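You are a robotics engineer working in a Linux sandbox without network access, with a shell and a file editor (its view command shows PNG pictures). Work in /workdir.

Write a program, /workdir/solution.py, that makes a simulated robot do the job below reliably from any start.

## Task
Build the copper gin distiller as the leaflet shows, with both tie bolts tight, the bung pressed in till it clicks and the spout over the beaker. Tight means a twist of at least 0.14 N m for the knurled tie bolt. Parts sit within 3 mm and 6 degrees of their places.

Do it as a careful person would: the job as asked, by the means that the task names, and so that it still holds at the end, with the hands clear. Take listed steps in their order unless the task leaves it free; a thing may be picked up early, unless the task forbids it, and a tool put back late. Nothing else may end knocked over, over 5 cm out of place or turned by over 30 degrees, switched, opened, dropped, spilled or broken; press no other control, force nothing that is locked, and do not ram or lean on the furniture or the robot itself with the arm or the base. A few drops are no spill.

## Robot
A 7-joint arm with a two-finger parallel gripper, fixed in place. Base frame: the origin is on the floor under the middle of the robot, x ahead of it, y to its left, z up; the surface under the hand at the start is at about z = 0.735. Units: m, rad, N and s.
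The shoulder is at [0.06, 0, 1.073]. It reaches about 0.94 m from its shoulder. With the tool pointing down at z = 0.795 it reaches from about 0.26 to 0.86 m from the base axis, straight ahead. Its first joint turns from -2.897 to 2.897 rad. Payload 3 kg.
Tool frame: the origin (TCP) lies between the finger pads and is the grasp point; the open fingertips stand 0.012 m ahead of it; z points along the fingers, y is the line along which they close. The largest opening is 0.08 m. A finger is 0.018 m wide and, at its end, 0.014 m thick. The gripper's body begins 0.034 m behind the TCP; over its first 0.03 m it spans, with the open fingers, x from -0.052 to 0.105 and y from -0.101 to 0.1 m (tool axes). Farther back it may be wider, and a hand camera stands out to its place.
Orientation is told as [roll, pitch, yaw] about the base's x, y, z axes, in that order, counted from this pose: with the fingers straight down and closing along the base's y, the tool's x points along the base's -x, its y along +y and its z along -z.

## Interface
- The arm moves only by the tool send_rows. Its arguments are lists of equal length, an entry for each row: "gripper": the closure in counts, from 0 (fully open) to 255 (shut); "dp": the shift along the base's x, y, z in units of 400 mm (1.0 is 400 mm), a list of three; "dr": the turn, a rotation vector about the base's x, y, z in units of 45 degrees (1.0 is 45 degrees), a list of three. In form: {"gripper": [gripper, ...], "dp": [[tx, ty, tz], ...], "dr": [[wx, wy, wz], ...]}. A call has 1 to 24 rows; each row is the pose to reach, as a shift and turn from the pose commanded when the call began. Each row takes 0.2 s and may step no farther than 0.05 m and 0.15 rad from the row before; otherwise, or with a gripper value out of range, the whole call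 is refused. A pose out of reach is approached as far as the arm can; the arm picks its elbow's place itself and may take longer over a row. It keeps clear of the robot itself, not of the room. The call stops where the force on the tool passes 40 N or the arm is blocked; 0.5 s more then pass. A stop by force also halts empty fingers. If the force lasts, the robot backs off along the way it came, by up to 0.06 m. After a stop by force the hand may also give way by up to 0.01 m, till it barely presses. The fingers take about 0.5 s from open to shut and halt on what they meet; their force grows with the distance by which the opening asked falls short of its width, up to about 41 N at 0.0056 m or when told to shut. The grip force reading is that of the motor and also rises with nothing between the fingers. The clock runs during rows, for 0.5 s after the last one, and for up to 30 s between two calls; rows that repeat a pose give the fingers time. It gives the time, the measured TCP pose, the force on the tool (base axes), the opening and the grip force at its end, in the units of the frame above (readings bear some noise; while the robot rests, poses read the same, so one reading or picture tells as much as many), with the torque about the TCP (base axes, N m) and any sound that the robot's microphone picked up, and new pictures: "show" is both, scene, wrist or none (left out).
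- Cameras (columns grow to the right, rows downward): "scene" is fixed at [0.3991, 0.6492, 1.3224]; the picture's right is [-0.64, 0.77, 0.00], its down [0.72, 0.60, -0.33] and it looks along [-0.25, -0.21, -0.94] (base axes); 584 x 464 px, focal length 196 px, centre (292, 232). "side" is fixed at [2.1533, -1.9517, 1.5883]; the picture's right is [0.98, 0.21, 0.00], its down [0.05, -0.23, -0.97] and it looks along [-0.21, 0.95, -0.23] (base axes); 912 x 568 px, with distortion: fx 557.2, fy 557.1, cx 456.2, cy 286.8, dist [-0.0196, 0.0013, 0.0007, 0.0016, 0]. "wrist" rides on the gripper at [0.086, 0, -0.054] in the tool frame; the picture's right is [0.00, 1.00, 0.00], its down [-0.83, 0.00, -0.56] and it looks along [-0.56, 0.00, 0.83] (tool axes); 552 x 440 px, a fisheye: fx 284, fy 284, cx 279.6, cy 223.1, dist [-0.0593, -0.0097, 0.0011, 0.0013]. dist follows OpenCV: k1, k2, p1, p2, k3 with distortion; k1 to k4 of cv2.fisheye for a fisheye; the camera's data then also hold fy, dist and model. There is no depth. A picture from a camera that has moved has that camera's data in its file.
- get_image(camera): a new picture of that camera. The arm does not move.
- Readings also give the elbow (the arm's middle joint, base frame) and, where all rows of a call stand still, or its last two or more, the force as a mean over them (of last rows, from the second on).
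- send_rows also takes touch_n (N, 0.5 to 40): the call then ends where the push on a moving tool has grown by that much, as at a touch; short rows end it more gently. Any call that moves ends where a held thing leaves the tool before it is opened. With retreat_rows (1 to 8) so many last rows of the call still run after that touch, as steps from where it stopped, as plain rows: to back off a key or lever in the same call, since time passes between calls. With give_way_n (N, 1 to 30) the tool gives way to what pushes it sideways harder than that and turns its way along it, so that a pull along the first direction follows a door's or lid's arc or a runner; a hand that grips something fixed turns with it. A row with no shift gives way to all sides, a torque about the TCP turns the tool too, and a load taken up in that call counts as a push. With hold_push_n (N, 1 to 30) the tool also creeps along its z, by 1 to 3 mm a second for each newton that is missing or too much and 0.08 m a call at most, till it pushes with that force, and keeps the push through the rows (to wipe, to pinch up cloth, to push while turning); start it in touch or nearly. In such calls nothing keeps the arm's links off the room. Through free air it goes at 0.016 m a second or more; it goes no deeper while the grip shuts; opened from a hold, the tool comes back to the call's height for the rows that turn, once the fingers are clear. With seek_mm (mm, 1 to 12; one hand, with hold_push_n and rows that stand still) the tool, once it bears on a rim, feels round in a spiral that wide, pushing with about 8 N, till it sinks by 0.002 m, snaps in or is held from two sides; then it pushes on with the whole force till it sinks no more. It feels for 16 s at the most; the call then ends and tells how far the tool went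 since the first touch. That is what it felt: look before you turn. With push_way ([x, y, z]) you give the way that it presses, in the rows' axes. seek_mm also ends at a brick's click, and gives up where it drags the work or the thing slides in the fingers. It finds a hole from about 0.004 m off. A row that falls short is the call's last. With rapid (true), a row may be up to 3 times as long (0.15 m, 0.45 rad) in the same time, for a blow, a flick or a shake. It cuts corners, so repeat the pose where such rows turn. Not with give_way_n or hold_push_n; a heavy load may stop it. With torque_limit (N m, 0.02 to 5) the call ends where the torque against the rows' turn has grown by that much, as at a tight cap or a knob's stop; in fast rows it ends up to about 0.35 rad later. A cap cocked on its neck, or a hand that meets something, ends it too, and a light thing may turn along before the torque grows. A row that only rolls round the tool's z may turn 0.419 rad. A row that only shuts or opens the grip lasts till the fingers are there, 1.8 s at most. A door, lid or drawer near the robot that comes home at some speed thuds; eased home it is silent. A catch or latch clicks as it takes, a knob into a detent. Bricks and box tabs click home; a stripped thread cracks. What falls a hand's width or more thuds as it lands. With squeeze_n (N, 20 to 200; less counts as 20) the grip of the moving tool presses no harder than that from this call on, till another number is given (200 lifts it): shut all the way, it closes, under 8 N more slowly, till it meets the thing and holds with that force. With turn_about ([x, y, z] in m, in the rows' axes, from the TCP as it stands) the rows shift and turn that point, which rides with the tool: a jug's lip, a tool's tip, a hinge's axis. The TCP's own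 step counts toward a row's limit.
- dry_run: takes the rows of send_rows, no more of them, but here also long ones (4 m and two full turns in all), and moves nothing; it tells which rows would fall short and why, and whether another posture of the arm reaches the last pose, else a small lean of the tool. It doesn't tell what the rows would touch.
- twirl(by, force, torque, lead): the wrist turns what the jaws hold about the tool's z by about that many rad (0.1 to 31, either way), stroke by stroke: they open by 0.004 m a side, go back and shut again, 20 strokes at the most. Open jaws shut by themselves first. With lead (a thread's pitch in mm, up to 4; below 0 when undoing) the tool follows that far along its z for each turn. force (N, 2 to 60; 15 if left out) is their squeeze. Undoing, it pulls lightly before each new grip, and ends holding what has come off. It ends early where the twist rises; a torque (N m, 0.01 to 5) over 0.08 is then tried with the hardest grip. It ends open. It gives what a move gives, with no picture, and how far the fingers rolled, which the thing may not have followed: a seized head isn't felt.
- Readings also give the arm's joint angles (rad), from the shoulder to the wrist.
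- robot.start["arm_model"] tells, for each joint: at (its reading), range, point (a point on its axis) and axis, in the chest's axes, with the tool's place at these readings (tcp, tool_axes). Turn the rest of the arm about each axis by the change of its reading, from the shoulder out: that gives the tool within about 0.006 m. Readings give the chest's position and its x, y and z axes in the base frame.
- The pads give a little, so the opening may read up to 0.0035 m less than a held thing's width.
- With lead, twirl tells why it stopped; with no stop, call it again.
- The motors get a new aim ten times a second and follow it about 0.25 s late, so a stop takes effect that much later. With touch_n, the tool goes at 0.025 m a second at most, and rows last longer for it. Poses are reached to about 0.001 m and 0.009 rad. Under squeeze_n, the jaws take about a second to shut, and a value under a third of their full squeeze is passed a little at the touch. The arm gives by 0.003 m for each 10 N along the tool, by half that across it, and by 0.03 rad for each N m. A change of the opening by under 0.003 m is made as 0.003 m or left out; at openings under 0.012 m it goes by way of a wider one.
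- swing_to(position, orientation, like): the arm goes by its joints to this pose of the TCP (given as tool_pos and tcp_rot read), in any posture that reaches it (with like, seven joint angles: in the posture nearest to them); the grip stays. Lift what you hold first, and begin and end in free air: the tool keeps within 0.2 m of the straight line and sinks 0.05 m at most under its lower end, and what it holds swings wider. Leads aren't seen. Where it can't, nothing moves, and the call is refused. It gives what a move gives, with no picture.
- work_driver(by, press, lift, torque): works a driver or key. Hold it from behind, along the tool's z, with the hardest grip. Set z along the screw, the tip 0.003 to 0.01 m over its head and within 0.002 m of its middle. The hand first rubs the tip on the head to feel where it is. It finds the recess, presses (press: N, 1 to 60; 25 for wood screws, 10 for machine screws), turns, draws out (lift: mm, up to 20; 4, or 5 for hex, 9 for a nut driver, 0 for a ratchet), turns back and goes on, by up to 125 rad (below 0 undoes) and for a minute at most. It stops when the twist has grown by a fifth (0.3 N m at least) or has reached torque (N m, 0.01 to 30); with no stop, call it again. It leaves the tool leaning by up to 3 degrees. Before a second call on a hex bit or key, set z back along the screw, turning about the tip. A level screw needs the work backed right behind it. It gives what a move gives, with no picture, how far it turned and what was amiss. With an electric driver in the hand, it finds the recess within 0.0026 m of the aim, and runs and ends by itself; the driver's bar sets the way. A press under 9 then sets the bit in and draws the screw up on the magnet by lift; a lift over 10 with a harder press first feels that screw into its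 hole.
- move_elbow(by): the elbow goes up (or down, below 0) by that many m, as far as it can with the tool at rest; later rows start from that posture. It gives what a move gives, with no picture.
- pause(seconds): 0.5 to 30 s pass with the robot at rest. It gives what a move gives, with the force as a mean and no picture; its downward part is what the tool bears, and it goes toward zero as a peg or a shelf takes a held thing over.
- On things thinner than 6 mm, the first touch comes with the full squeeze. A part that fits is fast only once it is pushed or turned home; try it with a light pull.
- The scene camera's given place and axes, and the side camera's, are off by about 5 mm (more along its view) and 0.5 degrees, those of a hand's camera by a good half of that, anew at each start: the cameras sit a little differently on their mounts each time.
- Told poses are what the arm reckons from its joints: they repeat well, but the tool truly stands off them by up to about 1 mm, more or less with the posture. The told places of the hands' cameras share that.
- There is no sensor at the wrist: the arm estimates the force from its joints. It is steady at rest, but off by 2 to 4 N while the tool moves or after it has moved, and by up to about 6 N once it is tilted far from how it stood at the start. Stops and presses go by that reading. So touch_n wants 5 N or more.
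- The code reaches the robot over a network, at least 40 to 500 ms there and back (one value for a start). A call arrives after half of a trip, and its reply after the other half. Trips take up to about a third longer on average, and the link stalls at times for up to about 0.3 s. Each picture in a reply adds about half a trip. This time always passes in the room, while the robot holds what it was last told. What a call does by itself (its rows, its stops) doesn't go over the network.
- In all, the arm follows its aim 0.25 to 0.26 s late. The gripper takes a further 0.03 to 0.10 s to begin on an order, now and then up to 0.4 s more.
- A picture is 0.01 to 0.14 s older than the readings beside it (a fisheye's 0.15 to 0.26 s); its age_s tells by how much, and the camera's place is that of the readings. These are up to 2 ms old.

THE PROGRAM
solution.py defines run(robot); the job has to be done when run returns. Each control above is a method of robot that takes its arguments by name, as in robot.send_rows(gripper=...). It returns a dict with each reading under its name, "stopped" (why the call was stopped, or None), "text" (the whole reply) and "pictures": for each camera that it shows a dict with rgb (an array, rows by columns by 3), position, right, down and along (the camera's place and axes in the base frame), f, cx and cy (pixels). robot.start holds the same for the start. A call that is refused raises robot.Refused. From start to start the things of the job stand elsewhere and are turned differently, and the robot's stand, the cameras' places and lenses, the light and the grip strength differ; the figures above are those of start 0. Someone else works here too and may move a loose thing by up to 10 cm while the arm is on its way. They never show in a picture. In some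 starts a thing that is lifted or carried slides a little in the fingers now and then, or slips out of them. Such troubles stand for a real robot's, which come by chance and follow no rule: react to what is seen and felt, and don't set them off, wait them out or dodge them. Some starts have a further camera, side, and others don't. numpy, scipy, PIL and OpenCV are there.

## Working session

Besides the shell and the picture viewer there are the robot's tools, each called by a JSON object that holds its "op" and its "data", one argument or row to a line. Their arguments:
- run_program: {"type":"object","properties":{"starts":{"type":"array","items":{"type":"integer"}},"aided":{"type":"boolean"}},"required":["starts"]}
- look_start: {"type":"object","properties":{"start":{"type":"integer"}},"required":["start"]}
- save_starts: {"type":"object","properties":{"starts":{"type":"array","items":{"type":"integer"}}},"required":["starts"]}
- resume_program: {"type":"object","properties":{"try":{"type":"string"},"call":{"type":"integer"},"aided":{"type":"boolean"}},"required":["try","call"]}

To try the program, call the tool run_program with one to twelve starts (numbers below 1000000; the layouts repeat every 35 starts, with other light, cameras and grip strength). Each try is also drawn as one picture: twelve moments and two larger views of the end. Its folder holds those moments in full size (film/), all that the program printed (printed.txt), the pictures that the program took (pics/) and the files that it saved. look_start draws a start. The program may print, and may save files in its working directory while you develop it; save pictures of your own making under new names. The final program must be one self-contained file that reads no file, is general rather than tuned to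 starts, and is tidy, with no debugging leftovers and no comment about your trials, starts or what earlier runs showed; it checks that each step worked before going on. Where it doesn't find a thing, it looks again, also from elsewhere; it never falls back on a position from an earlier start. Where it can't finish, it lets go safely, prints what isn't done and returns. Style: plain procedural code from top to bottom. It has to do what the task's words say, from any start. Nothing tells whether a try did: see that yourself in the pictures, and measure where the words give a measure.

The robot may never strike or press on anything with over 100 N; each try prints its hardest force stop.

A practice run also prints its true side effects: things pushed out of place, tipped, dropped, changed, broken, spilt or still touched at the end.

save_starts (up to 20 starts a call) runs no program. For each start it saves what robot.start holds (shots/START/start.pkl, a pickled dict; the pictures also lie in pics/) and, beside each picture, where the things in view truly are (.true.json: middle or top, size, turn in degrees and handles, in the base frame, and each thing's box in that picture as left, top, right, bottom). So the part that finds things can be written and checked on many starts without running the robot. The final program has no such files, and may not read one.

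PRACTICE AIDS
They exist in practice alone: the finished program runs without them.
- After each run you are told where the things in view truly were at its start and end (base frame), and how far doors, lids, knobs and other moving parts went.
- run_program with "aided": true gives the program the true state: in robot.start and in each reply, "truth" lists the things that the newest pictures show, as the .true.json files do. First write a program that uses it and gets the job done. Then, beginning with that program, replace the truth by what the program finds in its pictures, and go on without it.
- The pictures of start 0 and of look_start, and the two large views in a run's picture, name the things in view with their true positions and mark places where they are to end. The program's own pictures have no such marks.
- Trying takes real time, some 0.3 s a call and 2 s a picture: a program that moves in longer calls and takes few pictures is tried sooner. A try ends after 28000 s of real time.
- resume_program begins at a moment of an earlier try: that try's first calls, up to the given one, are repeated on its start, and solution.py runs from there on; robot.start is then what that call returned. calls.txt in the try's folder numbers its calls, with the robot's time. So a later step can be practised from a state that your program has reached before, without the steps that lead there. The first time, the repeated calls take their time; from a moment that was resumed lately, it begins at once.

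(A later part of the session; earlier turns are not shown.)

```bash
cd /workdir/dev; cat m1_arm.py m2_plan.py
```

```text
# ---------------------------------------------------------------- the arm

ARM = {}


def learn_arm(start):
    model = start['arm_model']
    chest = pose(start['chest position'], np.array(start['chest axes']).T)
    tool = pose(model['tcp'], Rotation.from_matrix(np.array(model['tool_axes']).T).as_matrix())
    ARM.update(at=np.array(model['at']), limits=np.array(model['range']), tool=chest @ tool,
               points=carry(chest, model['point']), axes=unit(model['axis']) @ chest[:3, :3].T)


def arm_frames(q):
    """For rows of joint angles: the tool's poses, and the points and axes of the joints."""
    spins = turn((ARM['axes'] * (q - ARM['at'])[..., None]).reshape(-1, 3)).reshape(-1, 7, 3, 3)
    T = np.tile(np.eye(4), (len(q), 1, 1))
    points, axes = np.zeros((2, len(q), 7, 3))
    for i, point in enumerate(ARM['points']):
        points[:, i], axes[:, i] = T[:, :3, :3] @ point + T[:, :3, 3], T[:, :3, :3] @ ARM['axes'][i]
        T[:, :3, :3] = T[:, :3, :3] @ spins[:, i]
        T[:, :3, 3] = points[:, i] - T[:, :3, :3] @ point
    return T @ ARM['tool'], points, axes


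def postures(goals, near=None):
    """Elbow-up joint angles for tool poses, and how awkward each is (infinite where it is out of reach)."""
    goals = np.asarray(goals)
    bearing = np.arctan2(goals[:, 1, 3], goals[:, 0, 3] - ARM['points'][0, 0])
    roll = wrap(bearing - np.arctan2(-goals[:, 0, 1], goals[:, 1, 1]) + 0.785) - 0.785
    q = np.tile([0, 0.3, 0.05, 2.0, 0, 0.9, 0], (len(goals), 1))
    q[:, 0], q[:, 6] = bearing, roll
    if near is not None:
        q[:] = near
    rest, stiff = q * (near is not None), np.array([0, 0, 0.006, 0, 0.001, 0, 0])
    low, high = ARM['limits'][:, 0] + [0.1, 0.1, 0.1, 0.4, 0.1, 0.1, 0.1], ARM['limits'][:, 1] - 0.06
    for _ in range(40):
        tools, points, axes = arm_frames(q)
        twist = Rotation.from_matrix(goals[:, :3, :3] @ tools[:, :3, :3].transpose(0, 2, 1)).as_rotvec()
        miss = np.hstack([goals[:, :3, 3] - tools[:, :3, 3], 0.3 * twist])
        J = np.concatenate([np.cross(axes, tools[:, None, :3, 3] - points), 0.3 * axes], 2)
        excess = np.clip(q, low, high) - q
        damping = 3e-4 + stiff ** 2 + (excess != 0)
        pull = (J @ miss[..., None])[..., 0] + stiff ** 2 * (rest - q) + excess
        step = np.linalg.solve(J @ J.transpose(0, 2, 1) + damping[:, None] * np.eye(7), pull[..., None])[..., 0]
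        q += step / np.maximum(1, np.abs(step).max(1, keepdims=True) / 0.35)
    cramped = np.maximum(0, 0.2 - np.minimum(q - low, high - q))
    awkward = 1.5 * q[:, 2] ** 2 + 0.3 * q[:, 4] ** 2 + 12 * (cramped ** 2).sum(1)
    return q, np.where(np.linalg.norm(miss, axis=1) < 0.001, awkward, np.inf)


def note(reply):
    rotation = Rotation.from_euler('xyz', reply['tcp_rot']).as_matrix() @ DOWNWARD
    STATE.update(tool=pose(reply['tool_pos'], rotation), gap=reply['finger_gap'], q=np.array(reply['joint angles']))
    return reply


def counts(opening):
    return int(np.clip(round(255 * (1 - opening / 0.08)), 0, 255))


def follow(robot, path, **options):
    """Take the tool through a row of poses; the last reply tells whether something stopped it."""
    for poses in np.array_split(path, (len(path) + 19) // 20):
        shifts = poses[:, :3, 3] - STATE['tool'][:3, 3]
        twists = Rotation.from_matrix(poses[:, :3, :3] @ STATE['tool'][:3, :3].T).as_rotvec()
        reply = note(robot.send_rows(gripper=[STATE['grip']] * len(poses), dp=(shifts / 0.4).tolist(),
                                     dr=(twists / (np.pi / 4)).tolist(), **options))
        if reply['stopped'] or 'out of reach' in reply['text']:
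            return {**reply, 'stopped': reply['stopped'] or 'out of reach'}
    return reply


def move(robot, goal, stride=0.04, rest=0, **options):
    """Take the tool straight to the goal, by rows of that stride, and let it rest there for some more."""
    start = STATE['tool']
    shift, twist = goal[:3, 3] - start[:3, 3], Rotation.from_matrix(goal[:3, :3] @ start[:3, :3].T).as_rotvec()
    rows = int(max(np.linalg.norm(shift) / stride, np.linalg.norm(twist) / min(0.13, 15 * stride))) + 1
    shares = np.minimum(1, np.arange(1, rows + rest + 1) / rows)[:, None]
    return follow(robot, pose(start[:3, 3] + shares * shift, turn(shares * twist) @ start[:3, :3]), **options)


def set_jaws(robot, opening, rows=1, **options):
    STATE['grip'] = counts(opening)
    return note(robot.send_rows(gripper=[STATE['grip']] * rows, dp=[[0, 0, 0]] * rows, dr=[[0, 0, 0]] * rows, **options))


def swing(robot, goal, q):
    """Go by the joints to a pose, in the posture nearest to q; False if the robot refuses."""
    angles = Rotation.from_matrix(goal[:3, :3] @ DOWNWARD).as_euler('xyz')
    try:
        return not note(robot.swing_to(position=goal[:3, 3].tolist(), orientation=angles.tolist(), like=q.tolist()))['stopped']
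    except robot.Refused:
        return False


def snap(robot):
    return make_view(robot.get_image(camera='wrist')['pictures']['wrist'], STATE['gap'])


def leaning(yaw, lean):
    """The tool's axes when it is turned by yaw and leans about its closing line, the fingers away from the camera."""
    return turn_z(yaw) @ turn([0.0, -lean, 0.0]) @ DOWNWARD


# ---------------------------------------------------------------- keeping clear

HAND = np.array([[(-0.025, -0.104, -0.17), (0.025, 0.104, -0.034)], [(-0.033, -0.07, -0.17), (0.033, 0.07, -0.05)],
                 [(-0.052, -0.025, -0.1), (0.106, 0.025, -0.036)], [(-0.047, -0.047, -0.29), (0.047, 0.047, -0.09)]])
FINGER = np.array([[(-0.01, 0, -0.012), (0.01, 0.0145, 0.012)], [(-0.0105, 0, -0.024), (0.0105, 0.022, -0.008)],
                   [(-0.0105, 0, -0.036), (0.0105, 0.028, -0.02)]])
MARGIN = 0.025


def thin(points, cell):
    points = points[np.argsort(-points[:, 2])]
    return points[np.unique(np.floor(points / cell).astype(int) @ [1, 2000, 4000000], return_index=True)[1]]


def cloud(things):
    return np.vstack([carry(thing['T'], SHAPES[thing['kind']]['hull']) for thing in things])


def others(*left_out):
    return [thing for thing in THINGS if not any(thing is other for other in left_out)]


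def box_distance(boxes, tools, points):
    """For each tool pose, the distance from boxes in its axes (and their mirror images) to the nearest point."""
    out = np.ones(len(tools))
    for some in np.array_split(np.arange(len(tools)), len(tools) * len(points) // 200000 + 1):
        local = (tools[some, :3, :3].transpose(0, 2, 1) @ (points.T - tools[some, :3, 3:])).astype(np.float32)
        local[:, 1] = np.abs(local[:, 1])
        for low, high in boxes[..., None].astype(np.float32):
            beyond = np.maximum(np.maximum(low - local, local - high), 0)
            out[some] = np.minimum(out[some], np.sqrt((beyond * beyond).sum(1).min(1, initial=1)))
    return out


def corners(boxes):
    points = np.vstack([lattice(*box.T) for box in boxes])
    return np.vstack([points, points * [1, -1, 1]])


def hand_room(tools, opening, points):
    """For tool poses: how far the fingers stay from the points and from the ground, and the hand from both."""
    fingers, centre = FINGER + [0, opening / 2, 0], tools[:, :3, 3].mean(0)
    far = np.linalg.norm(points - centre, axis=1) - np.linalg.norm(tools[:, :3, 3] - centre, axis=1).max()
    return (box_distance(fingers, tools, thin(points[far < 0.09], 0.003)), height_over_ground(tools, corners(fingers)),
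            np.minimum(box_distance(HAND, tools, thin(points[far < 0.31], 0.007)), height_over_ground(tools, corners(HAND))))


def arm_room(q, tree):
    """For rows of joint angles: how far the forearm, which bulges to one side, stays from things and from the ground."""
    _, joints, axes = arm_frames(q)
    forearm = np.linspace(joints[:, 3], joints[:, 5], 7, axis=1)
    balls = np.concatenate([forearm, forearm[:, 3:] + 0.06 * axes[:, 5:6]], 1)
    return np.minimum(tree.query(balls)[0], balls[..., 2] - STATE['mat'][2, 3]).min(1) - 0.07


def path_room(q, held=None):
    """The least room that arm, hand and a held thing have along rows of joint angles."""
    points, tools = thin(cloud(others(held)), 0.007), arm_frames(q)[0]
    tree = cKDTree(points)
    fingers, tips, hand = hand_room(tools, STATE['gap'], points)
    floor = 0.175 * bool({'bolt', 'condenser'} & set(missing()))
    room = [arm_room(q, tree), fingers, tips - floor, hand]
    if held:
        load = thin(carry(held['hold'], SHAPES[held['kind']]['hull']), 0.008)
        room += [height_over_ground(tools, load) - floor, tree.query((tools[:, :3, :3] @ load.T + tools[:, :3, 3:]).transpose(0, 2, 1))[0]]
    return min(distances.min() for distances in room)


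def perches(T):
    """Poses above T, lowest first, each leaning its way in or out as far as the arm needs, with their joint angles."""
    outward = unit((T[:3, 3] - ARM['points'][0]) * [1, 1, 0])
    rises = np.arange(0, 0.42, 0.03)
    steps = np.multiply.outer(rises, UP + np.outer([0, 0.3, -0.3, 0.7, -0.7], outward))
    goals = shifted(T, steps)
    q, awkward = postures(goals.reshape(-1, 4, 4))
    cost = awkward.reshape(len(rises), -1) + [0, 0.3, 0.3, 0.6, 0.6]
    return [(goals[i, k], q[5 * i + k]) for i, k in enumerate(cost.argmin(1)) if np.isfinite(cost[i, k])]


def travel(robot, goal, held=None):
    """Bring the tool to the goal, as low over the things in between as is safe. False if it did not get there."""
    ups, downs = [[perch for perch in perches(T) if path_room(perch[1][None], held) > MARGIN] for T in (STATE['tool'], goal)]
    routes = [(max(up[0][2, 3], down[0][2, 3]) + 0.4 * (up[0][2, 3] + down[0][2, 3]), up, down) for up in ups for down in downs]
    for _, (start, _), (_, q1) in sorted(routes, key=lambda route: route[0]):
        q = np.linspace(postures(start[None], STATE['q'])[0][0], q1, 400)
        tools = arm_frames(q)[0]
        strides = np.maximum(np.linalg.norm(np.diff(tools[:, :3, 3], axis=0), axis=1) / 0.038,
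                             np.linalg.norm(np.diff(tools[:, :3, :3], axis=0), axis=(1, 2)) / 0.17)
        rows = np.r_[np.flatnonzero(np.diff(np.cumsum(strides).astype(int))), -1]
        if path_room(q[rows[::-3]], held) > MARGIN and path_room(np.linspace(q[0], q1, 2 * len(rows) + 1), held) > MARGIN:
            break
    else:
        return False
    if start[2, 3] > STATE['tool'][2, 3] + 0.005 and move(robot, start)['stopped']:
        return False
    for some in np.array_split(rows, (len(rows) + 13) // 14):
        if follow(robot, tools[some])['stopped']:
            return False
        planned = q[some[-1]]
        if np.abs(STATE['q'] - planned).max() > 0.4 and path_room(np.linspace(STATE['q'], planned, 9), held) > 0.015:
            report('drift', np.round(STATE['q'] - planned, 2).tolist())
            swing(robot, STATE['tool'], planned)
    return not move(robot, goal, 0.025, 2)['stopped']


# ---------------------------------------------------------------- choosing a grip

# Where a part can be gripped: its width there, the height of the fingertips on it, and how far off its axis (mm).
GRIPS = dict(beaker=[(42, 34), (42, 43), (42, 12)], thermometer=[(30, 23), (30, 26)], bung=[(22.8, 13.5), (22.8, 9)],
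             plate=[(10.5, 15), (58, 0)], cap=[(22, 2.5), (22, 5), (22, -2)], glass=[(55, 10), (55, 18), (55, 2)],
             chamber=[(58, 20), (58, 28), (58, 8)], basket=[(44, 20), (44, 6)], head=[(20.6, 32.5), (58, 0)], bolt=[(22, 157.5), (22, 152)],
             condenser=[(20.6, 161), (38, 132), (38, 85)], pipe=[(11.8, 42), (11.8, 22, -62.5), (11.8, 22, 62.5)])
SIDES, SPARE, STANDOFF = 24, 0.011, 0.07


def backed(tools, distance):
    return shifted(tools, -distance * tools[..., :3, 2])


def grip_on(tips, lean, yaw):
    """The tool in a part's axes: astride its axis, leaning, with the fingertips' lowest corner at the given height."""
    R = leaning(yaw, lean)
    lowest = (lattice([-0.01, 0.01], [0], [-0.009, 0.012]) @ R[2]).min()
    pad = R @ [-0.004 * np.clip(2 * R[2, 0], -1, 1), 0, 0.006]
    return pose([-pad[0], -pad[1], tips - lowest], R)


def strain(tools, clear_of, openings, points):
    """What speaks against tool poses: little room there or on the way in, and an awkward arm."""
    cost = np.where(height_over_ground(tools, corners(HAND)) > 0.004, 0, np.inf)
    clear_of = np.broadcast_to(clear_of, (len(tools), 3))
    for opening in np.unique(openings):
        for share in (0, 0.3, 0.65):
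            live = np.flatnonzero(np.isfinite(cost) & (openings == opening))
            if len(live):
                fingers, tips, hand = hand_room(shifted(tools[live], share * clear_of[live]), opening, points)
                tight = 4 * ramp(fingers, 0.009, 0) ** 2 + 4 * ramp(hand, 0.022, 0) ** 2 + 2 * ramp(tips, 0.002, 0) ** 2
                cost[live] = np.maximum(cost[live], np.where((fingers > 0.0005) & (tips > 0.0005) & (hand > 0.004), tight, np.inf))
    for share in (0, 1):
        live = np.flatnonzero(np.isfinite(cost))
        if len(live):
            q, awkward = postures(shifted(tools[live], share * clear_of[live]))
            cost[live] += 0.5 * awkward + np.where(arm_room(q, cKDTree(thin(points, 0.01))) > 0.01, 0, np.inf)
    return cost


def ways_to_take(thing, points):
    """Grips on a thing, a row for each place and lean with a column for each side: the tool's poses in the thing's axes,
    the widths, and what speaks against each."""
    kind, T = thing['kind'], thing['T']
    level = np.arctan2(T[2, 1], T[2, 0]) if kind in ROUND else 0
    yaws, grips, widths, cost = level + np.arange(SIDES) * 2 * np.pi / SIDES, [], [], []
    for rank, (width, tips, *aside) in enumerate(GRIPS[kind]):
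        for lean, shallow in lattice(np.radians(np.arange(-170, 181, 10)), [0, 0.004][:1 + int(T[2, 2] < 0.8)]):
            row = shifted(backed(np.array([grip_on(tips / 1000, lean, yaw) for yaw in yaws]), shallow), [sum(aside) / 1000, 0, 0])
            dislike = 1.5 * np.arccos(np.clip(-(T @ row)[:, 2, 2], -1, 1)) ** 2 + 0.12 * rank + 150 * shallow
            dislike += 0.3 * lean ** 2 + 2 * (abs(width - GRIPS[kind][0][0]) > 1 or len(aside))
            if kind == 'pipe':
                dislike[np.arange(SIDES) % (SIDES // 2) != SIDES // 4 * len(aside)] = np.inf
            grips, widths, cost = grips + [row], widths + [[width / 1000] * SIDES], cost + [dislike]
    grips, widths, cost = np.array(grips), np.array(widths), np.array(cost)
    cost[(T @ grips)[..., 2, 2] > -0.3] = np.inf
    own = thin(SHAPES[kind]['hull'], 0.003)
    for width in np.unique(widths):
        live = np.isfinite(cost) & (widths == width)
        free = box_distance(FINGER + [0, width / 2 + 0.0022, 0], grips[live], own) > 0
        cost[live] += np.where(free & (box_distance(HAND, grips[live], own) > 0.006), 0, np.inf)
    live = np.isfinite(cost)
    picks = T @ grips[live]
    cost[live] += strain(picks, -STANDOFF * picks[:, :3, 2], widths[live] + SPARE, points)
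    return grips, widths, cost


def choose_grip(thing, seat):
    """The best grip on a thing, as (cost, tool in the thing's axes, width, whether it can be seated with that grip).
    Where no grip does for that, it is the one that lets the hand turn it most nearly upright."""
    kind, points = thing['kind'], cloud(others(thing))
    grips, widths, taking = ways_to_take(thing, points)
    live, giving = np.isfinite(taking).any(1), np.full(taking.shape, np.inf)
    places = (seat @ grips[live]).reshape(-1, 4, 4)
    giving[live] = strain(places, 0.05 * UP, widths[live].ravel() + 0.008, points).reshape(-1, SIDES)
    turns = range(0, SIDES, 1 if kind in ROUND else SIDES if kind == 'condenser' else SIDES // 2)
    cost = taking + np.min([np.roll(giving, k, 1) for k in turns], 0)
    direct = np.isfinite(cost.min())
    if not direct:
        cost = 20 + taking + 1.5 * np.arccos(np.clip(-grips[..., 2, 2], -1, 1)) ** 2
    best = np.unravel_index(cost.argmin(), cost.shape)
    return cost[best], grips[best], widths[best], direct
```

```bash
cd /workdir/dev; cat m3_look.py
```

```text
# ---------------------------------------------------------------- looking round

KIT = dict(condenser=(1, 0.3), pipe=(1, 0.3), bolt=(2, 0.28), head=(1, 0.28), chamber=(1, 0.36), plate=(3, 0.3),
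           glass=(3, 0.22), bung=(1, 0.3), cap=(3, 0.22), thermometer=(1, 0.33), basket=(1, 0.38), beaker=(1, 0.26))


def add(kind, T, **notes):
    THINGS.append(dict(kind=kind, T=T, **notes))
    return THINGS[-1]


def built():
    return [thing for thing in THINGS if thing['kind'] == 'base' or thing.get('placed')]


def look_from(robot, goals, dislike=0):
    """A picture from the handiest of some tool poses, as a list of one view or none."""
    q, cost = postures(goals)
    cost = cost + dislike + 0.1 * np.abs(q - STATE['q']).max(1)
    roomy = (k for k in np.argsort(cost) if np.isfinite(cost[k]) and path_room(q[k:k + 1]) > 0.027)
    for _, k in zip(range(3), roomy):
        if travel(robot, goals[k]):
            return [snap(robot)]
    return []


def look_at(robot, point, distance, yaw, lean):
    """A picture with the point near its middle, taken about so far off and with the tool about so turned."""
    ways = lattice([0, 0.03, 0.06, 0.1, 0.15], np.arange(-3, 3.1, 0.5), [0, -0.2, 0.2, -0.4, 0.4])
    R = np.array([leaning(yaw + a, lean + b) for _, a, b in ways])
    eyes = point - (distance + ways[:, :1]) * (R @ MOUNT[:3, :3] @ unit([0, -0.15, 1]))
    return look_from(robot, pose(eyes - R @ MOUNT[:3, 3], R), ways ** 2 @ [150, 2, 6])


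def bearing_of(point):
    return np.arctan2(point[1], point[0] - ARM['points'][0, 0])


def sweep(robot, flip=0):
    """Pictures along the whole mat, by turns from its front and from its back."""
    views, ways = [], lattice([0, 0.04, 0.08], np.arange(-0.6, 0.61, 0.2), np.arange(-0.8, 0.1, 0.1))
    R = np.array([leaning(heading(STATE['mat']) + np.pi / 2 + a, lean) for _, a, lean in ways])
    for k in range(8):
        y, lean = ((-0.19, -0.2), (-0.03, -0.45))[(k + flip) % 2]
        eyes = carry(STATE['mat'], [0.48 - 0.12 * k, y, 0.33]) + ways[:, :1] * UP
        views += look_from(robot, pose(eyes - R @ MOUNT[:3, 3], R), (ways - [0, 0, lean]) ** 2 @ [150, 1, 6])
    return views


def survey(robot):
    """Find the base, calibrate the hand camera on it, and find the scenery and the parts. Gives the base, or None."""
    move(robot, pose([*STATE['tool'][:2, 3], 1.13], STATE['tool'][:3, :3]))
    views = []
    for radius in (0.42, 0.52):
        for a in np.array([0.95, 0, -0.95]) * np.copysign(1, STATE['q'][0]):
            goal = pose(ARM['points'][0] * [1, 1, 0] + [radius * np.cos(a), radius * np.sin(a), 1.13], leaning(a, -0.15))
            swing(robot, goal, postures(goal[None])[0][0])
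            views.append(snap(robot))
        score, STATE['mat'] = find_base(views, TABLE + MAT_HEIGHT)
        if score > 0.15:
            break
    else:
        return None
    base, leaflet = add('base', STATE['mat']), add('leaflet', find_scenery('leaflet', views, np.arange(-0.5, 0.51, 0.08))[1])
    centre, close = carry(base['T'], [0.03, 0, 0.08]), []
    for yaw, lean in ((3.0, -0.25), (1.5, 0), (0, -0.5), (0, 0.15), (-1.5, -0.3)):
        close += look_at(robot, centre, 0.22, bearing_of(centre) + yaw, lean)
    STATE['mat'] = base['T'] = calibrate(base['T'], close)
    for yaw in (-0.6, 0.6):
        close += look_at(robot, carry(base['T'], [0.43, 0.05, 0.1]), 0.25, heading(base['T']) + np.pi / 2 + yaw, -0.1)
    close += sweep(robot)
    STATE['mat'] = base['T'] = fit('base', STATE['mat'], views + close, (0.01, 0.01, 0.01, 0, 0, 0.05), (3, 3) + (2,) * 8, lens=True)
    balance_white(views + close)
    leaflet['T'] = fit('leaflet', leaflet['T'], views + close, (0.01, 0.01, 0, 0, 0, 0.1), (8, 6, 4, 3, 2))
    add('holders', STATE['mat'])
    for kind in ('bin', 'box'):
        score, T = find_scenery(kind, views + close, [0])
        if score > 0.26:
            add(kind, T)
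    take_stock(close)
    for kind in missing():
        look_for(robot, kind, [])
    return base


def missing():
    return [kind for kind, (count, _) in KIT.items() for _ in range(count - sum(thing['kind'] == kind for thing in THINGS))]


def stand_up(kind, T, views):
    """A part in a holder has its foot there; one on level ground is exactly upright, unless the views clearly show it tilted."""
    centre, pivot = middle(kind, T), holder_of(kind, T)
    if pivot is not None:
        R = turn_between(T[:3, 2], carry(T, 2 * SHAPES[kind]['middle'] * UP) - pivot) @ T[:3, :3]
        T = pose(pivot - (pivot[2] - STATE['mat'][2, 3]) * R[:, 2], R)
        return fit(kind, T, views, freedom_of(kind, T, 0.002, 0.05), (3, 2, 2), screens_for(None))
    R = turn_between(T[:3, 2], UP) @ T[:3, :3]
    upright = pose(centre - R @ SHAPES[kind]['middle'], R)
    foot = ground(carry(upright, SHAPES[kind]['hull'][SHAPES[kind]['hull'][:, 2] < 0.002]))
    if kind in HOLDERS or T[2, 2] < 0.95 or np.ptp(foot) > 0 or abs(upright[2, 3] - foot[0]) > 0.003:
        return T
    poses = shifted(upright, lattice(*[np.arange(-0.004, 0.0041, 0.001)] * 2, [foot[0] - upright[2, 3]]))
    upright = poses[rate(kind, poses, views, 0.0007, 120).argmax()]
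    upright = fit(kind, upright, views, (0.003, 0.003, 0.0007, 0, 0, 0.05 * (kind not in ROUND)), (3, 2, 2))
    return upright if judge(kind, upright, views, 0) > 0.85 * judge(kind, T, views, 0) else T


def screens_for(thing):
    return [(other['kind'], other['T']) for other in others(thing) if other['kind'] in ('base', 'holders') or other.get('placed')]


def clashes(kind, T):
    """Whether a part at this pose would have to be within the ground or another thing."""
    points, size = carry(T, SHAPES[kind]['hull']), len(SHAPES[kind]['hull'])
    shared = np.mean(points[:, 2] < ground(points) - 0.003)
    for other in THINGS:
        between = inverse(other['T']) @ T
        shared += inside(SHAPES[other['kind']], carry(between, SHAPES[kind]['hull'])).mean()
        shared += inside(SHAPES[kind], carry(inverse(between), SHAPES[other['kind']]['hull'])).sum() / size
    return shared > 0.33


def take_stock(views):
    """Add to the known things the missing parts that the views show."""
    def accept(score, T):
        centre = middle(kind, T)
        apart = all(np.linalg.norm(centre - middle(kind, thing['T'])) > 0.018 for thing in THINGS if thing['kind'] == kind)
        if score > KIT[kind][1] and kind in missing() and apart and not clashes(kind, T):
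            add(kind, stand_up(kind, T, nearest(views, centre)), views=nearest(views, centre), score=score)
    for kind in dict.fromkeys(missing()):
        for view in views:
            cover(view, [thing for thing in THINGS if thing['kind'] != 'holders'])
        for T in in_holders(kind):
            accept(*close_in(kind, T, views, screens_for(None)))
        if kind in missing():
            spins = np.radians(np.arange(0, 360, 45) if kind in ('head', 'condenser') else [0])
            spots = table_spots(0.003 if size_of(kind) < 0.025 else 0.005)
            rough = search(kind, views, spots[spots[:, 2] < STATE['mat'][2, 3] + 0.02], turn_z(spins), KIT[kind][0] + 3)
            for score, T in sorted([close_in(kind, T, views) for T in rough], key=lambda entry: -entry[0]):
                accept(score, T)


def confirm(thing, view):
    """Whether a loose part is still where it was; if so, the view sharpens its pose."""
    kind = thing['kind']
    thing['score'], T = refit(kind, thing['T'], [view], freedom_of(kind, thing['T'], 0.0015, 0.07), screens_for(thing))
    if thing['score'] < 0.3 or np.linalg.norm(middle(kind, T) - middle(kind, thing['T'])) > 0.006:
        return False
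    thing['views'] = [view] + [old for old in thing['views'] if judge(kind, T, [old], 0) > 0.08][:3]
    T = fit(kind, T, thing['views'], freedom_of(kind, T), (3, 2, 2, 2), screens_for(thing))
    thing['T'] = stand_up(kind, T, thing['views'])
    return True


def inspect(robot, thing):
    """Look at a part closely from three sides, to settle its pose and which end of it is which. False if it isn't there."""
    kind, centre, views = thing['kind'], middle(thing['kind'], thing['T']), []
    for yaw in (0, 1.7, -1.7):
        views += look_at(robot, centre, 0.14 + 0.7 * size_of(kind), bearing_of(centre) + yaw, -0.1)
    reversed_pose = thing['T'] @ pose(2 * SHAPES[kind]['middle'] * UP, turn([0, np.pi, 0]))
    poses = [thing['T']] if kind == 'glass' else [thing['T'], reversed_pose]
    found = [close_in(kind, T, views, screens_for(thing)) for T in poses]
    report('inspect', kind, *[x for score, T in found for x in (score, dict(T=T))])
    score, T = max(found, key=lambda entry: entry[0])
    thing.update(T=stand_up(kind, T, views), views=views, score=score)
    return score > KIT[kind][1] + 0.05


def pick_out(robot, kind, views, spots, guesses):
    """The missing part that the views show at one of the guessed poses or anywhere on the spots, however it lies, or None."""
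    for view in views:
        cover(view, [thing for thing in others(*built()) if thing['kind'] != 'holders'])
    rough = list(guesses)
    for lie in [(0, 0), *LIES[kind]]:
        rough += [T for T in search(kind, views, spots, headings(kind, *lie), 10) if not clashes(kind, T)][:4]
    found = [close_in(kind, T, views, screens_for(None)) for T in rough]
    found = [(score, T) for score, T in found if score > 0.5 * KIT[kind][1] and not clashes(kind, T)]
    report('found', kind, *[x for score, T in sorted(found, key=lambda entry: -entry[0])[:4] for x in (score, dict(T=T))])
    if found:
        scores, poses = map(np.array, zip(*found))
        for T in peaks(kind, poses, scores, 3):
            if inspect(robot, add(kind, T)):
                return THINGS[-1]
            THINGS.pop()
    return None


def look_for(robot, kind, guesses):
    """Find a missing part: round the first of the guessed poses, then all over the table. None if it isn't seen."""
    views, spots, thing = [], table_spots(0.003 if size_of(kind) < 0.025 else 0.005), None
    if guesses:
        centre = np.r_[middle(kind, guesses[0])[:2], STATE['mat'][2, 3]]
        for yaw, lean in ((0, -0.4), (1.7, -0.1), (-1.7, -0.1)):
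            views += look_at(robot, centre, 0.33, bearing_of(centre) + yaw, lean)
        thing = pick_out(robot, kind, views, spots[np.linalg.norm(spots - centre, axis=1) < 0.2], guesses + in_holders(kind))
    return thing or pick_out(robot, kind, views + sweep(robot, 1), spots, in_holders(kind))
```

```bash
cd /workdir/dev; cat m4_job.py m5_bolts.py; cat dbg.py x2.py build.py mkres.py
```

```text
# ---------------------------------------------------------------- taking and placing

SQUEEZE = 30
UNSTEADY = ('thermometer', 'bolt', 'condenser', 'pipe')
# The leaflet's steps: the part, what takes it, its seat on that, how deep it goes in, and how far it stays proud (mm).
TIER = [('cap', 'plate', (0, 0, 13), 10.7), ('glass', 'plate', (0, 0, 9), 4)]
STEPS = [('beaker', 'base', (*RING, 14), 4), ('thermometer', 'base', (*WELL, 78), 24), ('bung', 'base', (*PORT, 79.8), 12, 7),
         ('plate', 'base', (0, 0, 84.2), 4), *TIER, ('plate', 'glass', (0, 0, 24.1), 4), *TIER, ('plate', 'glass', (0, 0, 24.1), 4), *TIER,
         ('chamber', 'glass', (0, 0, 24.1), 4), ('basket', 'chamber', (0, 0, 8), 32, 14), ('head', 'chamber', (0, 0, 36), 4),
         *[('bolt', 'base head', (*nut, 77), 152, 8.5) for nut in NUTS],
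         ('condenser', 'base', (*POST, 89.2), 21), ('pipe', 'head condenser', (0, 0, 31), 13)]


def centred(kind, hold):
    """A part's pose in the tool's axes once the pads have closed on it."""
    x, _, z = inverse(hold)[:3, 3]
    point, line = np.array([0, 0, z]), hold[:3, 2]
    if kind == 'pipe':
        point, line = (point + [np.copysign(0.0625, x), 0, 0], line) if abs(x) > 0.03 else ([0, 0, 0.0515], hold[:3, 0])
    R = turn_between(line, line * [1, 0, 1]) @ hold[:3, :3]
    return pose(carry(hold, point) * [1, 0, 1] - R @ point, R)


def holds(thing):
    return abs(STATE['gap'] - thing['width'] + 0.0005) < 0.0035


def take(robot, thing, grip):
    """Pick a part up; False if it is no longer there or the fingers missed it."""
    set_jaws(robot, thing['width'] + SPARE)
    if not travel(robot, backed(thing['T'] @ grip, STANDOFF)) or not confirm(thing, snap(robot)):
        return False
    move(robot, backed(thing['T'] @ grip, 0.03), 0.02)
    blocked = move(robot, thing['T'] @ grip, 0.005, 1, touch_n=8)['stopped']
    if not blocked and confirm(thing, snap(robot)):
        if np.linalg.norm((thing['T'] @ grip - STATE['tool'])[:3, 3]) > 0.0008:
            move(robot, thing['T'] @ grip, 0.002, 1)
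        thing['hold'] = centred(thing['kind'], inverse(STATE['tool']) @ thing['T'])
        set_jaws(robot, 0, 2, squeeze_n=SQUEEZE)
        lift = 0.025 * UP
        if thing['T'][2, 2] > 0.98:
            lift = thing['T'][:3, 2] * (thing.get('sunk', 0.05 if thing['kind'] == 'bolt' else 0.015) + 0.01)
        if holds(thing) and not move(robot, shifted(STATE['tool'], lift), 0.008)['stopped']:
            return True
        set_jaws(robot, thing['width'] + SPARE)
    move(robot, backed(STATE['tool'], STANDOFF), 0.02)
    return False


def gauge_hold(thing, view, doubt):
    """Measure how the part sits in the fingers, where it may have slid down or swung. In doubt, the view counts for more."""
    kind, tool = thing['kind'], STATE['tool']
    T, axes = tool @ thing['hold'], tool[:3, :3]
    lever = middle(kind, T) - tool[:3, 3]
    moves = np.block([[axes, np.cross(axes.T, lever).T], [np.zeros((3, 3)), axes]])
    slide = np.r_[axes @ (axes[2] * [1, 0, 1]), 0, 0, 0] * 0.002
    spin = np.r_[np.cross(T[:3, 2], middle(kind, T) - T[:3, 3]), T[:3, 2]] * 0.03 * (kind in ('head', 'condenser', 'pipe'))
    shift = 0.0006 if doubt else 0.00015
    swing = (0.002 if doubt or kind in ('pipe', 'condenser') else 0.0002) / max(0.03, np.linalg.norm(lever))
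    loose = np.c_[moves * [shift, 0.0004, shift, 0.05 if kind == 'pipe' else 0.005, swing, 0.005], slide, spin]
    if kind == 'bolt':
        kind, loose = 'knob', np.c_[np.r_[axes * shift, np.zeros((3, 3))], slide]
    thing['score'], T = refit(kind, T, [view], loose, [(other['kind'], other['T']) for other in built()], 1.04 if doubt else 1.2)
    thing.update(T=T, hold=inverse(tool) @ T)


def gauge_still(view, supports, held=None):
    """Measure, from the arm's present posture, where the still is and where the parts are that take the next one."""
    def screens(thing):
        return [(other['kind'], other['T']) for other in built() + [held] if other and other is not thing]
    base = built()[0]
    change = fit('base', base['T'], [view], (0.001, 0.001, 0.0007, 0, 0, 0.001), (3, 2, 2), screens(base)) @ inverse(base['T'])
    for thing in built():
        thing['T'] = change @ thing['T']
    for thing in supports:
        if thing is not base:
            freedom = (0.0006, 0.0006, 0.0002, 0, 0, 0.01 * (thing['kind'] not in ROUND))
            thing['T'] = fit(thing['kind'], thing['T'], [view], freedom, (3, 2, 2), screens(thing))


def seat_of(step):
    """Where a step's part belongs, going by the latest poses of what takes it."""
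    base, supports = built()[0]['T'], [thing['T'] for thing in step['on']]
    place, R = supports[0][:3, 3] + base[:3, :3] @ step['at'], base[:3, :3]
    if step['kind'] in ('plate', 'glass', 'chamber', 'head'):
        inward = (base[:3, 3] - place) * [1, 1, 0]
        place += inward * min(0.8, 0.0006 / (np.linalg.norm(inward) + 1e-9))
    if step['kind'] == 'bolt':
        ears = carry(supports[1], [(x / 1000, y / 1000, 0.01) for x, y in NUTS])
        R = turn_between(UP, ears[np.linalg.norm(ears - place, axis=1).argmin()] - place) @ R
    if step['kind'] == 'pipe':
        span = (supports[1] - supports[0])[:3, 3] * [1, 1, 0]
        place, R = place + span / 2, turn_z(np.arctan2(span[1], span[0]))
    return pose(place, R @ turn_z(step['spin']))


def tool_at(thing, step, height, aside=(0, 0)):
    """The tool's pose when the held part is so high over its seat and so far aside. A bolt pivots in the head's ear."""
    lean = turn_between(UP, [-aside[0], -aside[1], 0.15 - height]) if step['depth'] - height > 0.1 else np.eye(3)
    return seat_of(step) @ pose([*aside, height], lean) @ inverse(thing['hold'])


def choose_spin(thing, step):
    """Turn the seat about its axis, as far as the part allows, to suit the hand and the arm. False if no way fits."""
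    kind = thing['kind']
    spins = np.arange(0, 2 * np.pi, np.pi / 18 if kind in ROUND else 2 * np.pi if kind == 'condenser' else np.pi)
    tools = seat_of({**step, 'spin': 0}) @ pose(step['proud'] * UP, turn_z(spins)) @ inverse(thing['hold'])
    cost = strain(tools, (step['depth'] + 0.025) * UP, thing['width'] + 0.008, cloud(others(thing)))
    cost += 0.05 * np.abs(postures(tools)[0] - STATE['q']).max(1)
    if kind == 'bolt':
        cost -= 2 * tools[:, :3, 0] @ unit(built()[0]['T'][:3, :3] @ step['at'] * [1, 1, 0])
    step['spin'] = spins[cost.argmin()]
    return np.isfinite(cost.min())


def aim(robot, thing, step, height, aside=(0, 0), doubt=False):
    """Measure the held part and its seat anew, and bring it so high over the seat. False if that fails."""
    if not holds(thing):
        return False
    view = snap(robot)
    gauge_hold(thing, view, doubt)
    gauge_still(view, step['on'], thing)
    return move(robot, tool_at(thing, step, height, aside), 0.005, 1, touch_n=8)['stopped'] != 'out of reach' and holds(thing)


def enter(robot, thing, step, mouth, floor, enough):
    """Lower the held part from just over a hole's mouth toward the floor (heights over its seat), trying again in
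    widening rings round it till the part gets low enough."""
    rings = [turn_z(np.radians([0, 180, 60, 240, 120, 300]) + 0.5 * k)[:, :2, 0] * 0.0015 * (k + 1) for k in range(2)]
    for tries, aside in enumerate(np.vstack([np.zeros((2, 2)), *rings])):
        if not aim(robot, thing, step, mouth + 0.002, aside, doubt=tries == 1):
            return False
        move(robot, tool_at(thing, step, floor, aside), 0.0015, touch_n=6)
        short = (STATE['tool'] @ thing['hold'] - seat_of(step))[2, 3]
        report(thing['kind'], 'short', short)
        if short < enough or not holds(thing):
            return holds(thing)
        move(robot, shifted(STATE['tool'], (mouth + 0.004 - short) * UP), 0.004, 1)
    return False


def put(robot, thing, step):
    """Carry the held part to its seat and lower it in. False if it would not go in, or if it slipped out on the way."""
    depth, proud = step['depth'], step['proud']
    if not (choose_spin(thing, step) and travel(robot, tool_at(thing, step, depth + 0.025), thing)
            and aim(robot, thing, step, depth + 0.005)):
        return False
    if thing['kind'] == 'bolt':
        return (enter(robot, thing, step, depth, depth - 0.012, depth - 0.009) and aim(robot, thing, step, 0.07)
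                and aim(robot, thing, step, 0.018) and enter(robot, thing, step, 0.0125, 0.0045, 0.011))
    return enter(robot, thing, step, depth, proud - 0.0015, proud + min(0.6 * (depth - proud), 0.005))


def let_go(robot, thing):
    thing['T'] = STATE['tool'] @ thing['hold']
    set_jaws(robot, thing['width'] + 0.008)
    move(robot, shifted(STATE['tool'], 0.04 * UP), 0.01, 1)


def set_down(robot, thing):
    """Put the held part on a free place of the mat, as nearly upright as the hand can turn it, or flat if it is unsteady."""
    kind, points = thing['kind'], cloud(others(thing))
    spots = carry(STATE['mat'], lattice(np.arange(-0.3, 0.41, 0.035), np.arange(-0.16, 0, 0.035), [0]))
    room = np.minimum(cKDTree(points[:, :2]).query(spots[:, :2])[0], size_of(kind) + 0.06)
    spots = spots[np.argsort(0.05 * np.linalg.norm(spots - STATE['tool'][:3, 3], axis=1) - room)[:6]]
    ways = lattice(np.radians(np.arange(0, 360, 30)), np.radians(np.arange(-70, 71, 10)))
    poses = resting(kind, spots[:, None] + 0.001 * UP, np.array([leaning(*way) for way in ways]) @ thing['hold'][:3, :3])
    tools = poses @ inverse(thing['hold'])
    fall = np.maximum(0, np.maximum(0.01 - height_over_ground(tools, corners(HAND)),
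                                    0.003 - height_over_ground(tools, corners(FINGER + [0, thing['width'] / 2, 0]))))
    tools = shifted(tools, fall[:, None] * UP)
    cost = 6 * np.abs(angle_between(poses[:, :3, 2], UP) - np.pi / 2 * (kind in UNSTEADY)) + 100 * fall
    cost += strain(tools, 0.05 * UP, thing['width'] + 0.008, points)
    goal = tools[cost.argmin()]
    if np.isfinite(cost.min()) and travel(robot, shifted(goal, 0.04 * UP), thing):
        move(robot, goal, 0.004, 1, touch_n=6)
    report('set down', kind, float(cost.min()), float(fall[cost.argmin()]), dict(T=STATE['tool'] @ thing['hold']))
    let_go(robot, thing)


def offset(kind, T, seat):
    """How far the farthest point of a part is from where its seat would have it."""
    hull = SHAPES[kind]['hull']
    if kind in ROUND:
        seat = seat @ pose(rotation=turn_z(heading(inverse(seat) @ T)))
    seats = [seat, seat @ pose(rotation=turn_z(np.pi))][:1 + (kind in ('head', 'pipe'))]
    return min(np.linalg.norm(carry(T, hull) - carry(place, hull), axis=1).max() for place in seats)


def seated(robot, thing, step, views):
    """Whether the views show a part, which has left the fingers, in its seat; if so it counts to the still."""
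    kind, screens = thing['kind'], screens_for(thing)
    seat = shifted(seat_of(step), step['proud'] * (kind != 'basket') * UP)
    freedom = (0.001, 0.001, 0.002 if kind == 'bung' else 0.0002, 0, 0, 0.03 * (kind not in ROUND))
    start = pose([*thing['T'][:2, 3], seat[2, 3]], seat[:3, :3]) if offset(kind, thing['T'], seat) < 0.02 else seat
    sitting = fit(kind, start, views, freedom, (4, 3, 2, 2), screens)
    score = judge(kind, sitting, views, 0, screens)
    best, free = refit(kind, sitting, views, freedom_of(kind, sitting, 0.002, 0.04), screens)
    report(kind, 'placed', score, dict(T=sitting), 'free', best, dict(T=free), offset(kind, sitting, seat), offset(kind, free, seat))
    if best < 0.3 or not (offset(kind, free, seat) < 0.0028 or score > 0.8 * best and offset(kind, sitting, seat) < 0.0035):
        return False
    thing.update(T=sitting, placed=True)
    if kind == 'bolt' and not 0.005 < (reach_knob(robot, thing) or 0) < 0.0098:
        thing['placed'] = False
    return thing['placed']


def press_bung(robot, bung, step):
    """Press the bung home with the shut fingertips, harder each time, till it clicks."""
    tools = seat_of(step) @ pose([0, 0, 0.0257 + 0.012], [leaning(yaw, 0) for yaw in np.arange(0, 6.2, 0.26)])
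    cost = strain(tools, 0.04 * UP, 0, cloud(others(bung))) + 0.3 * np.abs(postures(tools)[0] - STATE['q']).max(1)
    home = tools[cost.argmin()]
    set_jaws(robot, 0)
    if not travel(robot, shifted(home, 0.04 * UP)):
        return False
    for force in (20, 28, 36):
        move(robot, shifted(home, 0.014 * UP), 0.01)
        reply = move(robot, shifted(home, -0.018 * UP), 0.0016, touch_n=force)
        report('bung', (STATE['tool'] - home)[2, 3], reply.get('heard'))
        if reply.get('heard'):
            break
    move(robot, shifted(home, 0.04 * UP), 0.01)
    bung['T'] = seat_of(step)
    return bool(reply.get('heard'))


def fit_part(robot, thing, step, grip, direct):
    """One try at a part. True if it sits in its seat; else its pose is the last one known, and the fingers are empty."""
    if not take(robot, thing, grip):
        return False
    if direct and put(robot, thing, step):
        let_go(robot, thing)
        return seated(robot, thing, step, [snap(robot)])
    set_jaws(robot, 0, 2)
    if STATE['gap'] > 0.004:
        set_down(robot, thing)
    else:
        report('LOST', thing['kind'], dict(T=STATE['tool'] @ thing['hold']))
        let_go(robot, thing)
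    return False


def do_step(robot, kind, on, at, depth, proud=0):
    """Fit one part, finding and taking it anew where it was moved, fell or does not sit right. False if that keeps failing."""
    supports = [[thing for thing in built() if thing['kind'] == name][-1] for name in on.split()]
    step = dict(kind=kind, on=supports, at=np.array(at) / 1000, depth=depth / 1000, proud=proud / 1000, spin=0)
    thing = None
    for _ in range(8):
        seat = shifted(seat_of(step), step['proud'] * UP)
        loose = [thing] if thing else [other for other in THINGS if other['kind'] == kind and not other.get('placed')]
        guesses = [seat]
        if loose:
            (cost, grip, width, direct), thing = min([(choose_grip(other, seat), other) for other in loose], key=lambda way: way[0][0])
            thing['width'] = width
            if np.isfinite(cost) and fit_part(robot, thing, step, grip, direct):
                break
            THINGS[:], guesses = others(thing), [thing['T'], seat]
        thing = look_for(robot, kind, guesses)
        if thing and np.linalg.norm((thing['T'] - seat)[:2, 3]) < 0.02:
            thing['sunk'] = step['depth']
            if seated(robot, thing, step, thing['views']):
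                break
    else:
        return False
    THINGS[:] = others(thing) + [thing]
    return kind != 'bung' or press_bung(robot, thing, step)

# ---------------------------------------------------------------- the tie bolts

STROKE, PITCH, TIGHT = 1.4, 0.001, 0.22


def astride(bolt, roll, rise=0.0):
    """The tool with its fingers round a bolt's knob, rolled from where both are equally far from the dome."""
    return shifted(grip_on(0.159, 0, bolt['yaw'] - roll), carry(bolt['T'], [0, 0, 0.16]) + (rise - 0.16) * UP)


def find_knob(robot, bolt, rise):
    """Measure a knob from both ends of a stroke. Gives how high it stands over the head's ear, or None."""
    head, views = [thing for thing in built() if thing['kind'] == 'head'][0], []
    for roll in (STROKE / 2, -STROKE / 2):
        move(robot, astride(bolt, roll, rise), 0.01, 2)
        views.append(snap(robot))
    score, bolt['T'] = refit('knob', bolt['T'], views, np.diag([0.001, 0.001, 0.0015, 0, 0, 0]))
    report('knob', score, bolt)
    return (bolt['T'] - head['T'])[2, 3] + 0.142 if score > 0.3 else None


def reach_knob(robot, bolt):
    """Bring the open fingers over a knob. Gives how high it stands over the head's ear, or None."""
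    options = []
    for bolt['yaw'] in heading(built()[0]['T']) + np.array([0.5, -0.5]) * np.pi:
        q, awkward = postures([astride(bolt, 0)])
        options.append((awkward[0] + abs(q[0, 6] - ARM['limits'][6].mean()), bolt['yaw']))
    bolt['yaw'] = min(options)[1]
    set_jaws(robot, 0.035)
    return find_knob(robot, bolt, 0.025) if travel(robot, astride(bolt, 0, 0.04)) else None


def turn_down(robot, bolt, gap, torque):
    """Turn a bolt till its knob is within the gap over the ear or the twist has reached the torque, in short strokes
    that keep the fingers off the dome. Gives how far it turned and whether the twist ended it."""
    turned_by, stopped = 0, False
    if reach_knob(robot, bolt) is not None:
        while not stopped and turned_by < 90:
            strokes = int(((find_knob(robot, bolt, 0) or gap) - gap) / PITCH * 2 * np.pi / STROKE)
            for _ in range(min(strokes, 10)):
                move(robot, astride(bolt, -STROKE / 2), 0.01, 2)
                reply = note(robot.twirl(by=STROKE, force=15, torque=torque, lead=PITCH * 1000))
                turned_by += reply['fingers rolled']
                bolt['T'] = shifted(bolt['T'], -PITCH * reply['fingers rolled'] / (2 * np.pi) * UP)
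                stopped = 'torque asked' in (reply['stopped'] or '')
                if stopped:
                    break
            if strokes <= 10:
                break
    move(robot, shifted(STATE['tool'], 0.04 * UP), 0.01)
    report('turned', turned_by, stopped, bolt)
    return turned_by, stopped


def fasten(robot):
    """Run both bolts down before either bears on the head, which it would tip; then tighten them by turns."""
    bolts = [thing for thing in built() if thing['kind'] == 'bolt']
    for bolt in bolts[::-1]:
        turn_down(robot, bolt, 0.0006, 0.1)
    done = 0
    for bolt, torque in zip(bolts * 4, [0.1] + [TIGHT] * 7):
        turned_by, stopped = turn_down(robot, bolt, -0.003, torque)
        done = (done + 1 if turned_by < 0.3 else 1) if stopped and torque == TIGHT else 0
        if done == 2:
            return True
    return False


def run(robot):
    learn_arm(robot.start)
    note(robot.start)
    STATE['grip'] = 0
    if not THINGS and not survey(robot):
        print('Not done: the still was not found, so nothing is built.')
        return
    for number, step in list(enumerate(STEPS))[len(built()) - 1:]:
        if step[0] == 'condenser' and not fasten(robot):
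            print('Not done: the tie bolts are not both tight; the condenser and the pipe are not fitted.')
            break
        if not do_step(robot, *step):
            print('Not done:', ', '.join(later[0] for later in STEPS[number:]) + '.')
            break
    else:
        print('The still is built.')
    move(robot, shifted(STATE['tool'], 0.06 * UP), 0.02)


import pickle as _pk, time as _tm, traceback as _tb, sys as _sys
_LOG=open('log.txt','w'); _REC=[]; _N=[0,0.0]; _TR={}
def _say(*a): print(f'[{_N[0]} {_N[1]:.0f}s]',*a,file=_LOG,flush=True)
def _mm(v): return np.round(np.asarray(v)*1000,1).tolist()
def _slim(): return [{k:v for k,v in t.items() if k!='views'} for t in THINGS]
def _inbase(T):
    E=inverse(built()[0]['T'])@T
    return f"{_mm(E[:3,3])} tilt {np.degrees(np.arccos(min(1,E[2,2]))):.1f}"
def report(*a):
    _say('REPORT',*[_inbase(x['T']) if isinstance(x,dict) else round(x,4) if isinstance(x,float) else x for x in a])
class _Robot:
    def __init__(s,r): s.r=r; s.start=r.start; s.Refused=r.Refused
    def __getattr__(s,name):
        def call(**k):
            try: r=getattr(s.r,name)(**k)
            except s.r.Refused as e: _say(name,'REFUSED',e); raise
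            _N[0]+=1; _N[1]=r.get('t',_N[1])
            if 'truth' in r: _TR[_N[0]]=r['truth']
            opts={a:b for a,b in k.items() if a not in('by','gripper','dp','dr','position','orientation','like','camera')}
            if name!='get_image' and (opts or r.get('stopped') or 'reach' in r['text'] or r.get('sound')):
                extra={a:b for a,b in r.items() if a not in ('t','tool_pos','tcp_rot','ft_force','torque','finger_gap','finger_force','joint angles','elbow','text','pictures','truth','chest position','chest axes','mean force','stopped','stops so far',"joints allow a turn about the tool's z of") and b is not None and not a.startswith('stopped in')}
                _say('  ',name,opts,'F',np.round(r['ft_force'],1).tolist(),'M',np.round(r['torque'],2).tolist(),'gap',r['finger_gap'],extra or '',(r['stopped'] or '').split(';')[0][:110])
            return r
        return call
def _wrap(name,after):
    f=globals()[name]
    def g(*a,**k):
        t0=_tm.process_time(); pre=_slim(); r=f(*a,**k); after(a,r,pre,_tm.process_time()-t0); return r
    globals()[name]=g
def _rec(tag,view): _REC.append(dict(tag=tag,call=view.get('call'),gap=view['gap'],things=_slim(),lens=STATE['lens'],balance=STATE['balance'],mat=STATE['mat'],tool=STATE['tool']))
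def _old(pre,thing): return pre[[t is thing for t in THINGS].index(True)]
_wrap('snap',lambda a,r,pre,dt:r.update(call=_N[0]))
_wrap('confirm',lambda a,r,pre,dt:(_say('confirm',a[0]['kind'],r,round(a[0]['score'],2),'d',_mm(middle(a[0]['kind'],a[0]['T'])-middle(a[0]['kind'],_old(pre,a[0])['T'])),_inbase(a[0]['T'])),_rec('confirm '+a[0]['kind'],a[1])))
def _gh(a,r,pre,dt):
    o=_old(pre,a[0])['hold']; n=a[0]['hold']; k=a[0]['kind']; _REC.append(dict(tag='hold',call=_N[0],kind=k,old=o,new=n,tool=STATE['tool'],doubt=a[2],state={}))
    _say('hold',k,round(a[0]['score'],2),'d',_mm(middle(k,n)-middle(k,o)),'rot',np.degrees(Rotation.from_matrix(n[:3,:3]@o[:3,:3].T).as_rotvec()).round(1).tolist())
_wrap('gauge_hold',_gh)
_wrap('gauge_still',lambda a,r,pre,dt:(_say('still d',_mm(THINGS[0]['T'][:3,3]-pre[0]['T'][:3,3]),*[t['kind']+' '+_inbase(t['T']) for t in a[1] if t['kind']!='base']),_rec('still',a[0])))
_wrap('take_stock',lambda a,r,pre,dt:_say('stock',f'{dt:.0f}s',*[f"{t['kind']} {t['score']:.2f} {_inbase(t['T'])};" for t in THINGS[len(pre):]],'MISSING',missing()))
_wrap('choose_grip',lambda a,r,pre,dt:_say('grip' if r[0]<5 else 'GRIP',a[0]['kind'],f'{r[0]:.1f} lean {np.degrees(np.arctan2(r[1][2,0],-r[1][2,2])):.0f} w{r[2]*1000:.0f} {r[3]} {dt:.1f}s'))
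_wrap('pick_out',lambda a,r,pre,dt:(_say('pick_out',r is not None,f'{dt:.0f}s'),_REC.append(dict(tag='pick_out',kind=a[1],calls=[(v['call'],v['gap']) for v in a[2]],guesses=a[4],call=_N[0],things=pre,state=dict(STATE),arm=ARM))))
_wrap('seated',lambda a,r,pre,dt:(r or _say('NOT SEATED'),_rec('seated '+a[1]['kind'],a[3][0])))
_wrap('travel',lambda a,r,pre,dt:(not r or dt>3) and _say('travel',r,f'{dt:.1f}s'))
def _ck(a,r,pre,dt):
    _REC.append(dict(tag='state',call=_N[0],things=_slim(),state=dict(STATE),arm=ARM)); _say('DONE' if r is not False else 'FAILED',a[1])
_wrap('do_step',_ck)
_wrap('fasten',lambda a,r,pre,dt:_ck((0,'fasten'),r,pre,dt))
_wrap('survey',lambda a,r,pre,dt:_ck((0,'survey'),r,pre,dt))
_IDS={116035: 0, 194423: 1, 114244: 2, 84848: 3, 205433: 4, 119263: 5, 86612: 6, 73710: 7, 81700: 8, 91107: 9, 81756: 10, 114267: 11, 108141: 12, 125499: 13, 91147: 14, 116008: 15, 92872: 16, 152941: 17, 89415: 18, 92938: 19, 114210: 20, 122770: 21, 121014: 22, 91103: 23, 119270: 24, 127234: 25, 108135: 26, 86622: 27, 89348: 28, 122742: 29, 122734: 30, 81672: 31, 108071: 32, 116038: 33, 125434: 34}
_S=[-1]
_run=run
def run(robot):
    w=robot.start.get('pictures',{}).get('scene'); _S[0]=_IDS.get(int(round(float(np.dot(w['position'],[1e4,3e4,7e4])))),-1) if w else -1; _say('start',_S[0])
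    try: _run(_Robot(robot))
    except Exception: _say(*[l for l in _tb.format_exc().splitlines() if '^^' not in l and '~~' not in l and '_tm.' not in l and 'in g' not in l][-7:]); print(_tb.format_exc()[-60:])
    _say('END cpu',_tm.process_time())
    _pk.dump(dict(rec=_REC,truth=_TR),open('rec.pkl','wb'))
_fasten=fasten
def fasten(robot): return _fasten(robot) if _S[0] in (7,) else True
import sys
MODS=['head.py','v1_shapes.py','v2_kit.py','v3_vision.py','v4_find.py','m1_arm.py','m2_plan.py','m3_look.py','m4_job.py','m5_bolts.py']
text=''
for m in MODS+sys.argv[1:]: text+=('\n\n' if text else '')+open(m).read().strip('\n')+'\n'
open('../solution.py','w').write(text); compile(text,'s','exec'); print(len(text.splitlines()),'lines')
"""mkres.py RUN CALL [extra files]: build solution.py that resumes with the state saved at that call"""
import sys,pickle,base64,zlib,subprocess
import numpy as np
rec=pickle.load(open(f'../runs/{sys.argv[1]}/rec.pkl','rb'))['rec']
r=[r for r in rec if r['tag']=='state' and r['call']==int(sys.argv[2])][-1]
things=[{**t,'views':[]} for t in r['things']]
things=[t for t in things if not t.get('placed')]+sorted([t for t in things if t.get('placed')],key=lambda t:t['T'][2,3])
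exec(sys.argv[3] if len(sys.argv)>3 and not sys.argv[3].endswith('.py') else '')
blob=base64.b64encode(zlib.compress(pickle.dumps((things,r['state'],r['arm'])))).decode()
open('res.py','w').write(f'''import base64 as _b,zlib as _z
_t,_s,_a=_pk.loads(_z.decompress(_b.b64decode("{blob}")))
THINGS[:]=_t; STATE.update(_s); ARM.update(_a); _N[0]={sys.argv[2]}; _g=STATE['grip']
def learn_arm(start): pass
_n=note
def note(r):
    if 'tcp_rot' in r: return _n(r)
    return r
''')
subprocess.run(['python','build.py','dbg.py','res.py']+[a for a in sys.argv[3:] if a.endswith('.py')])
```

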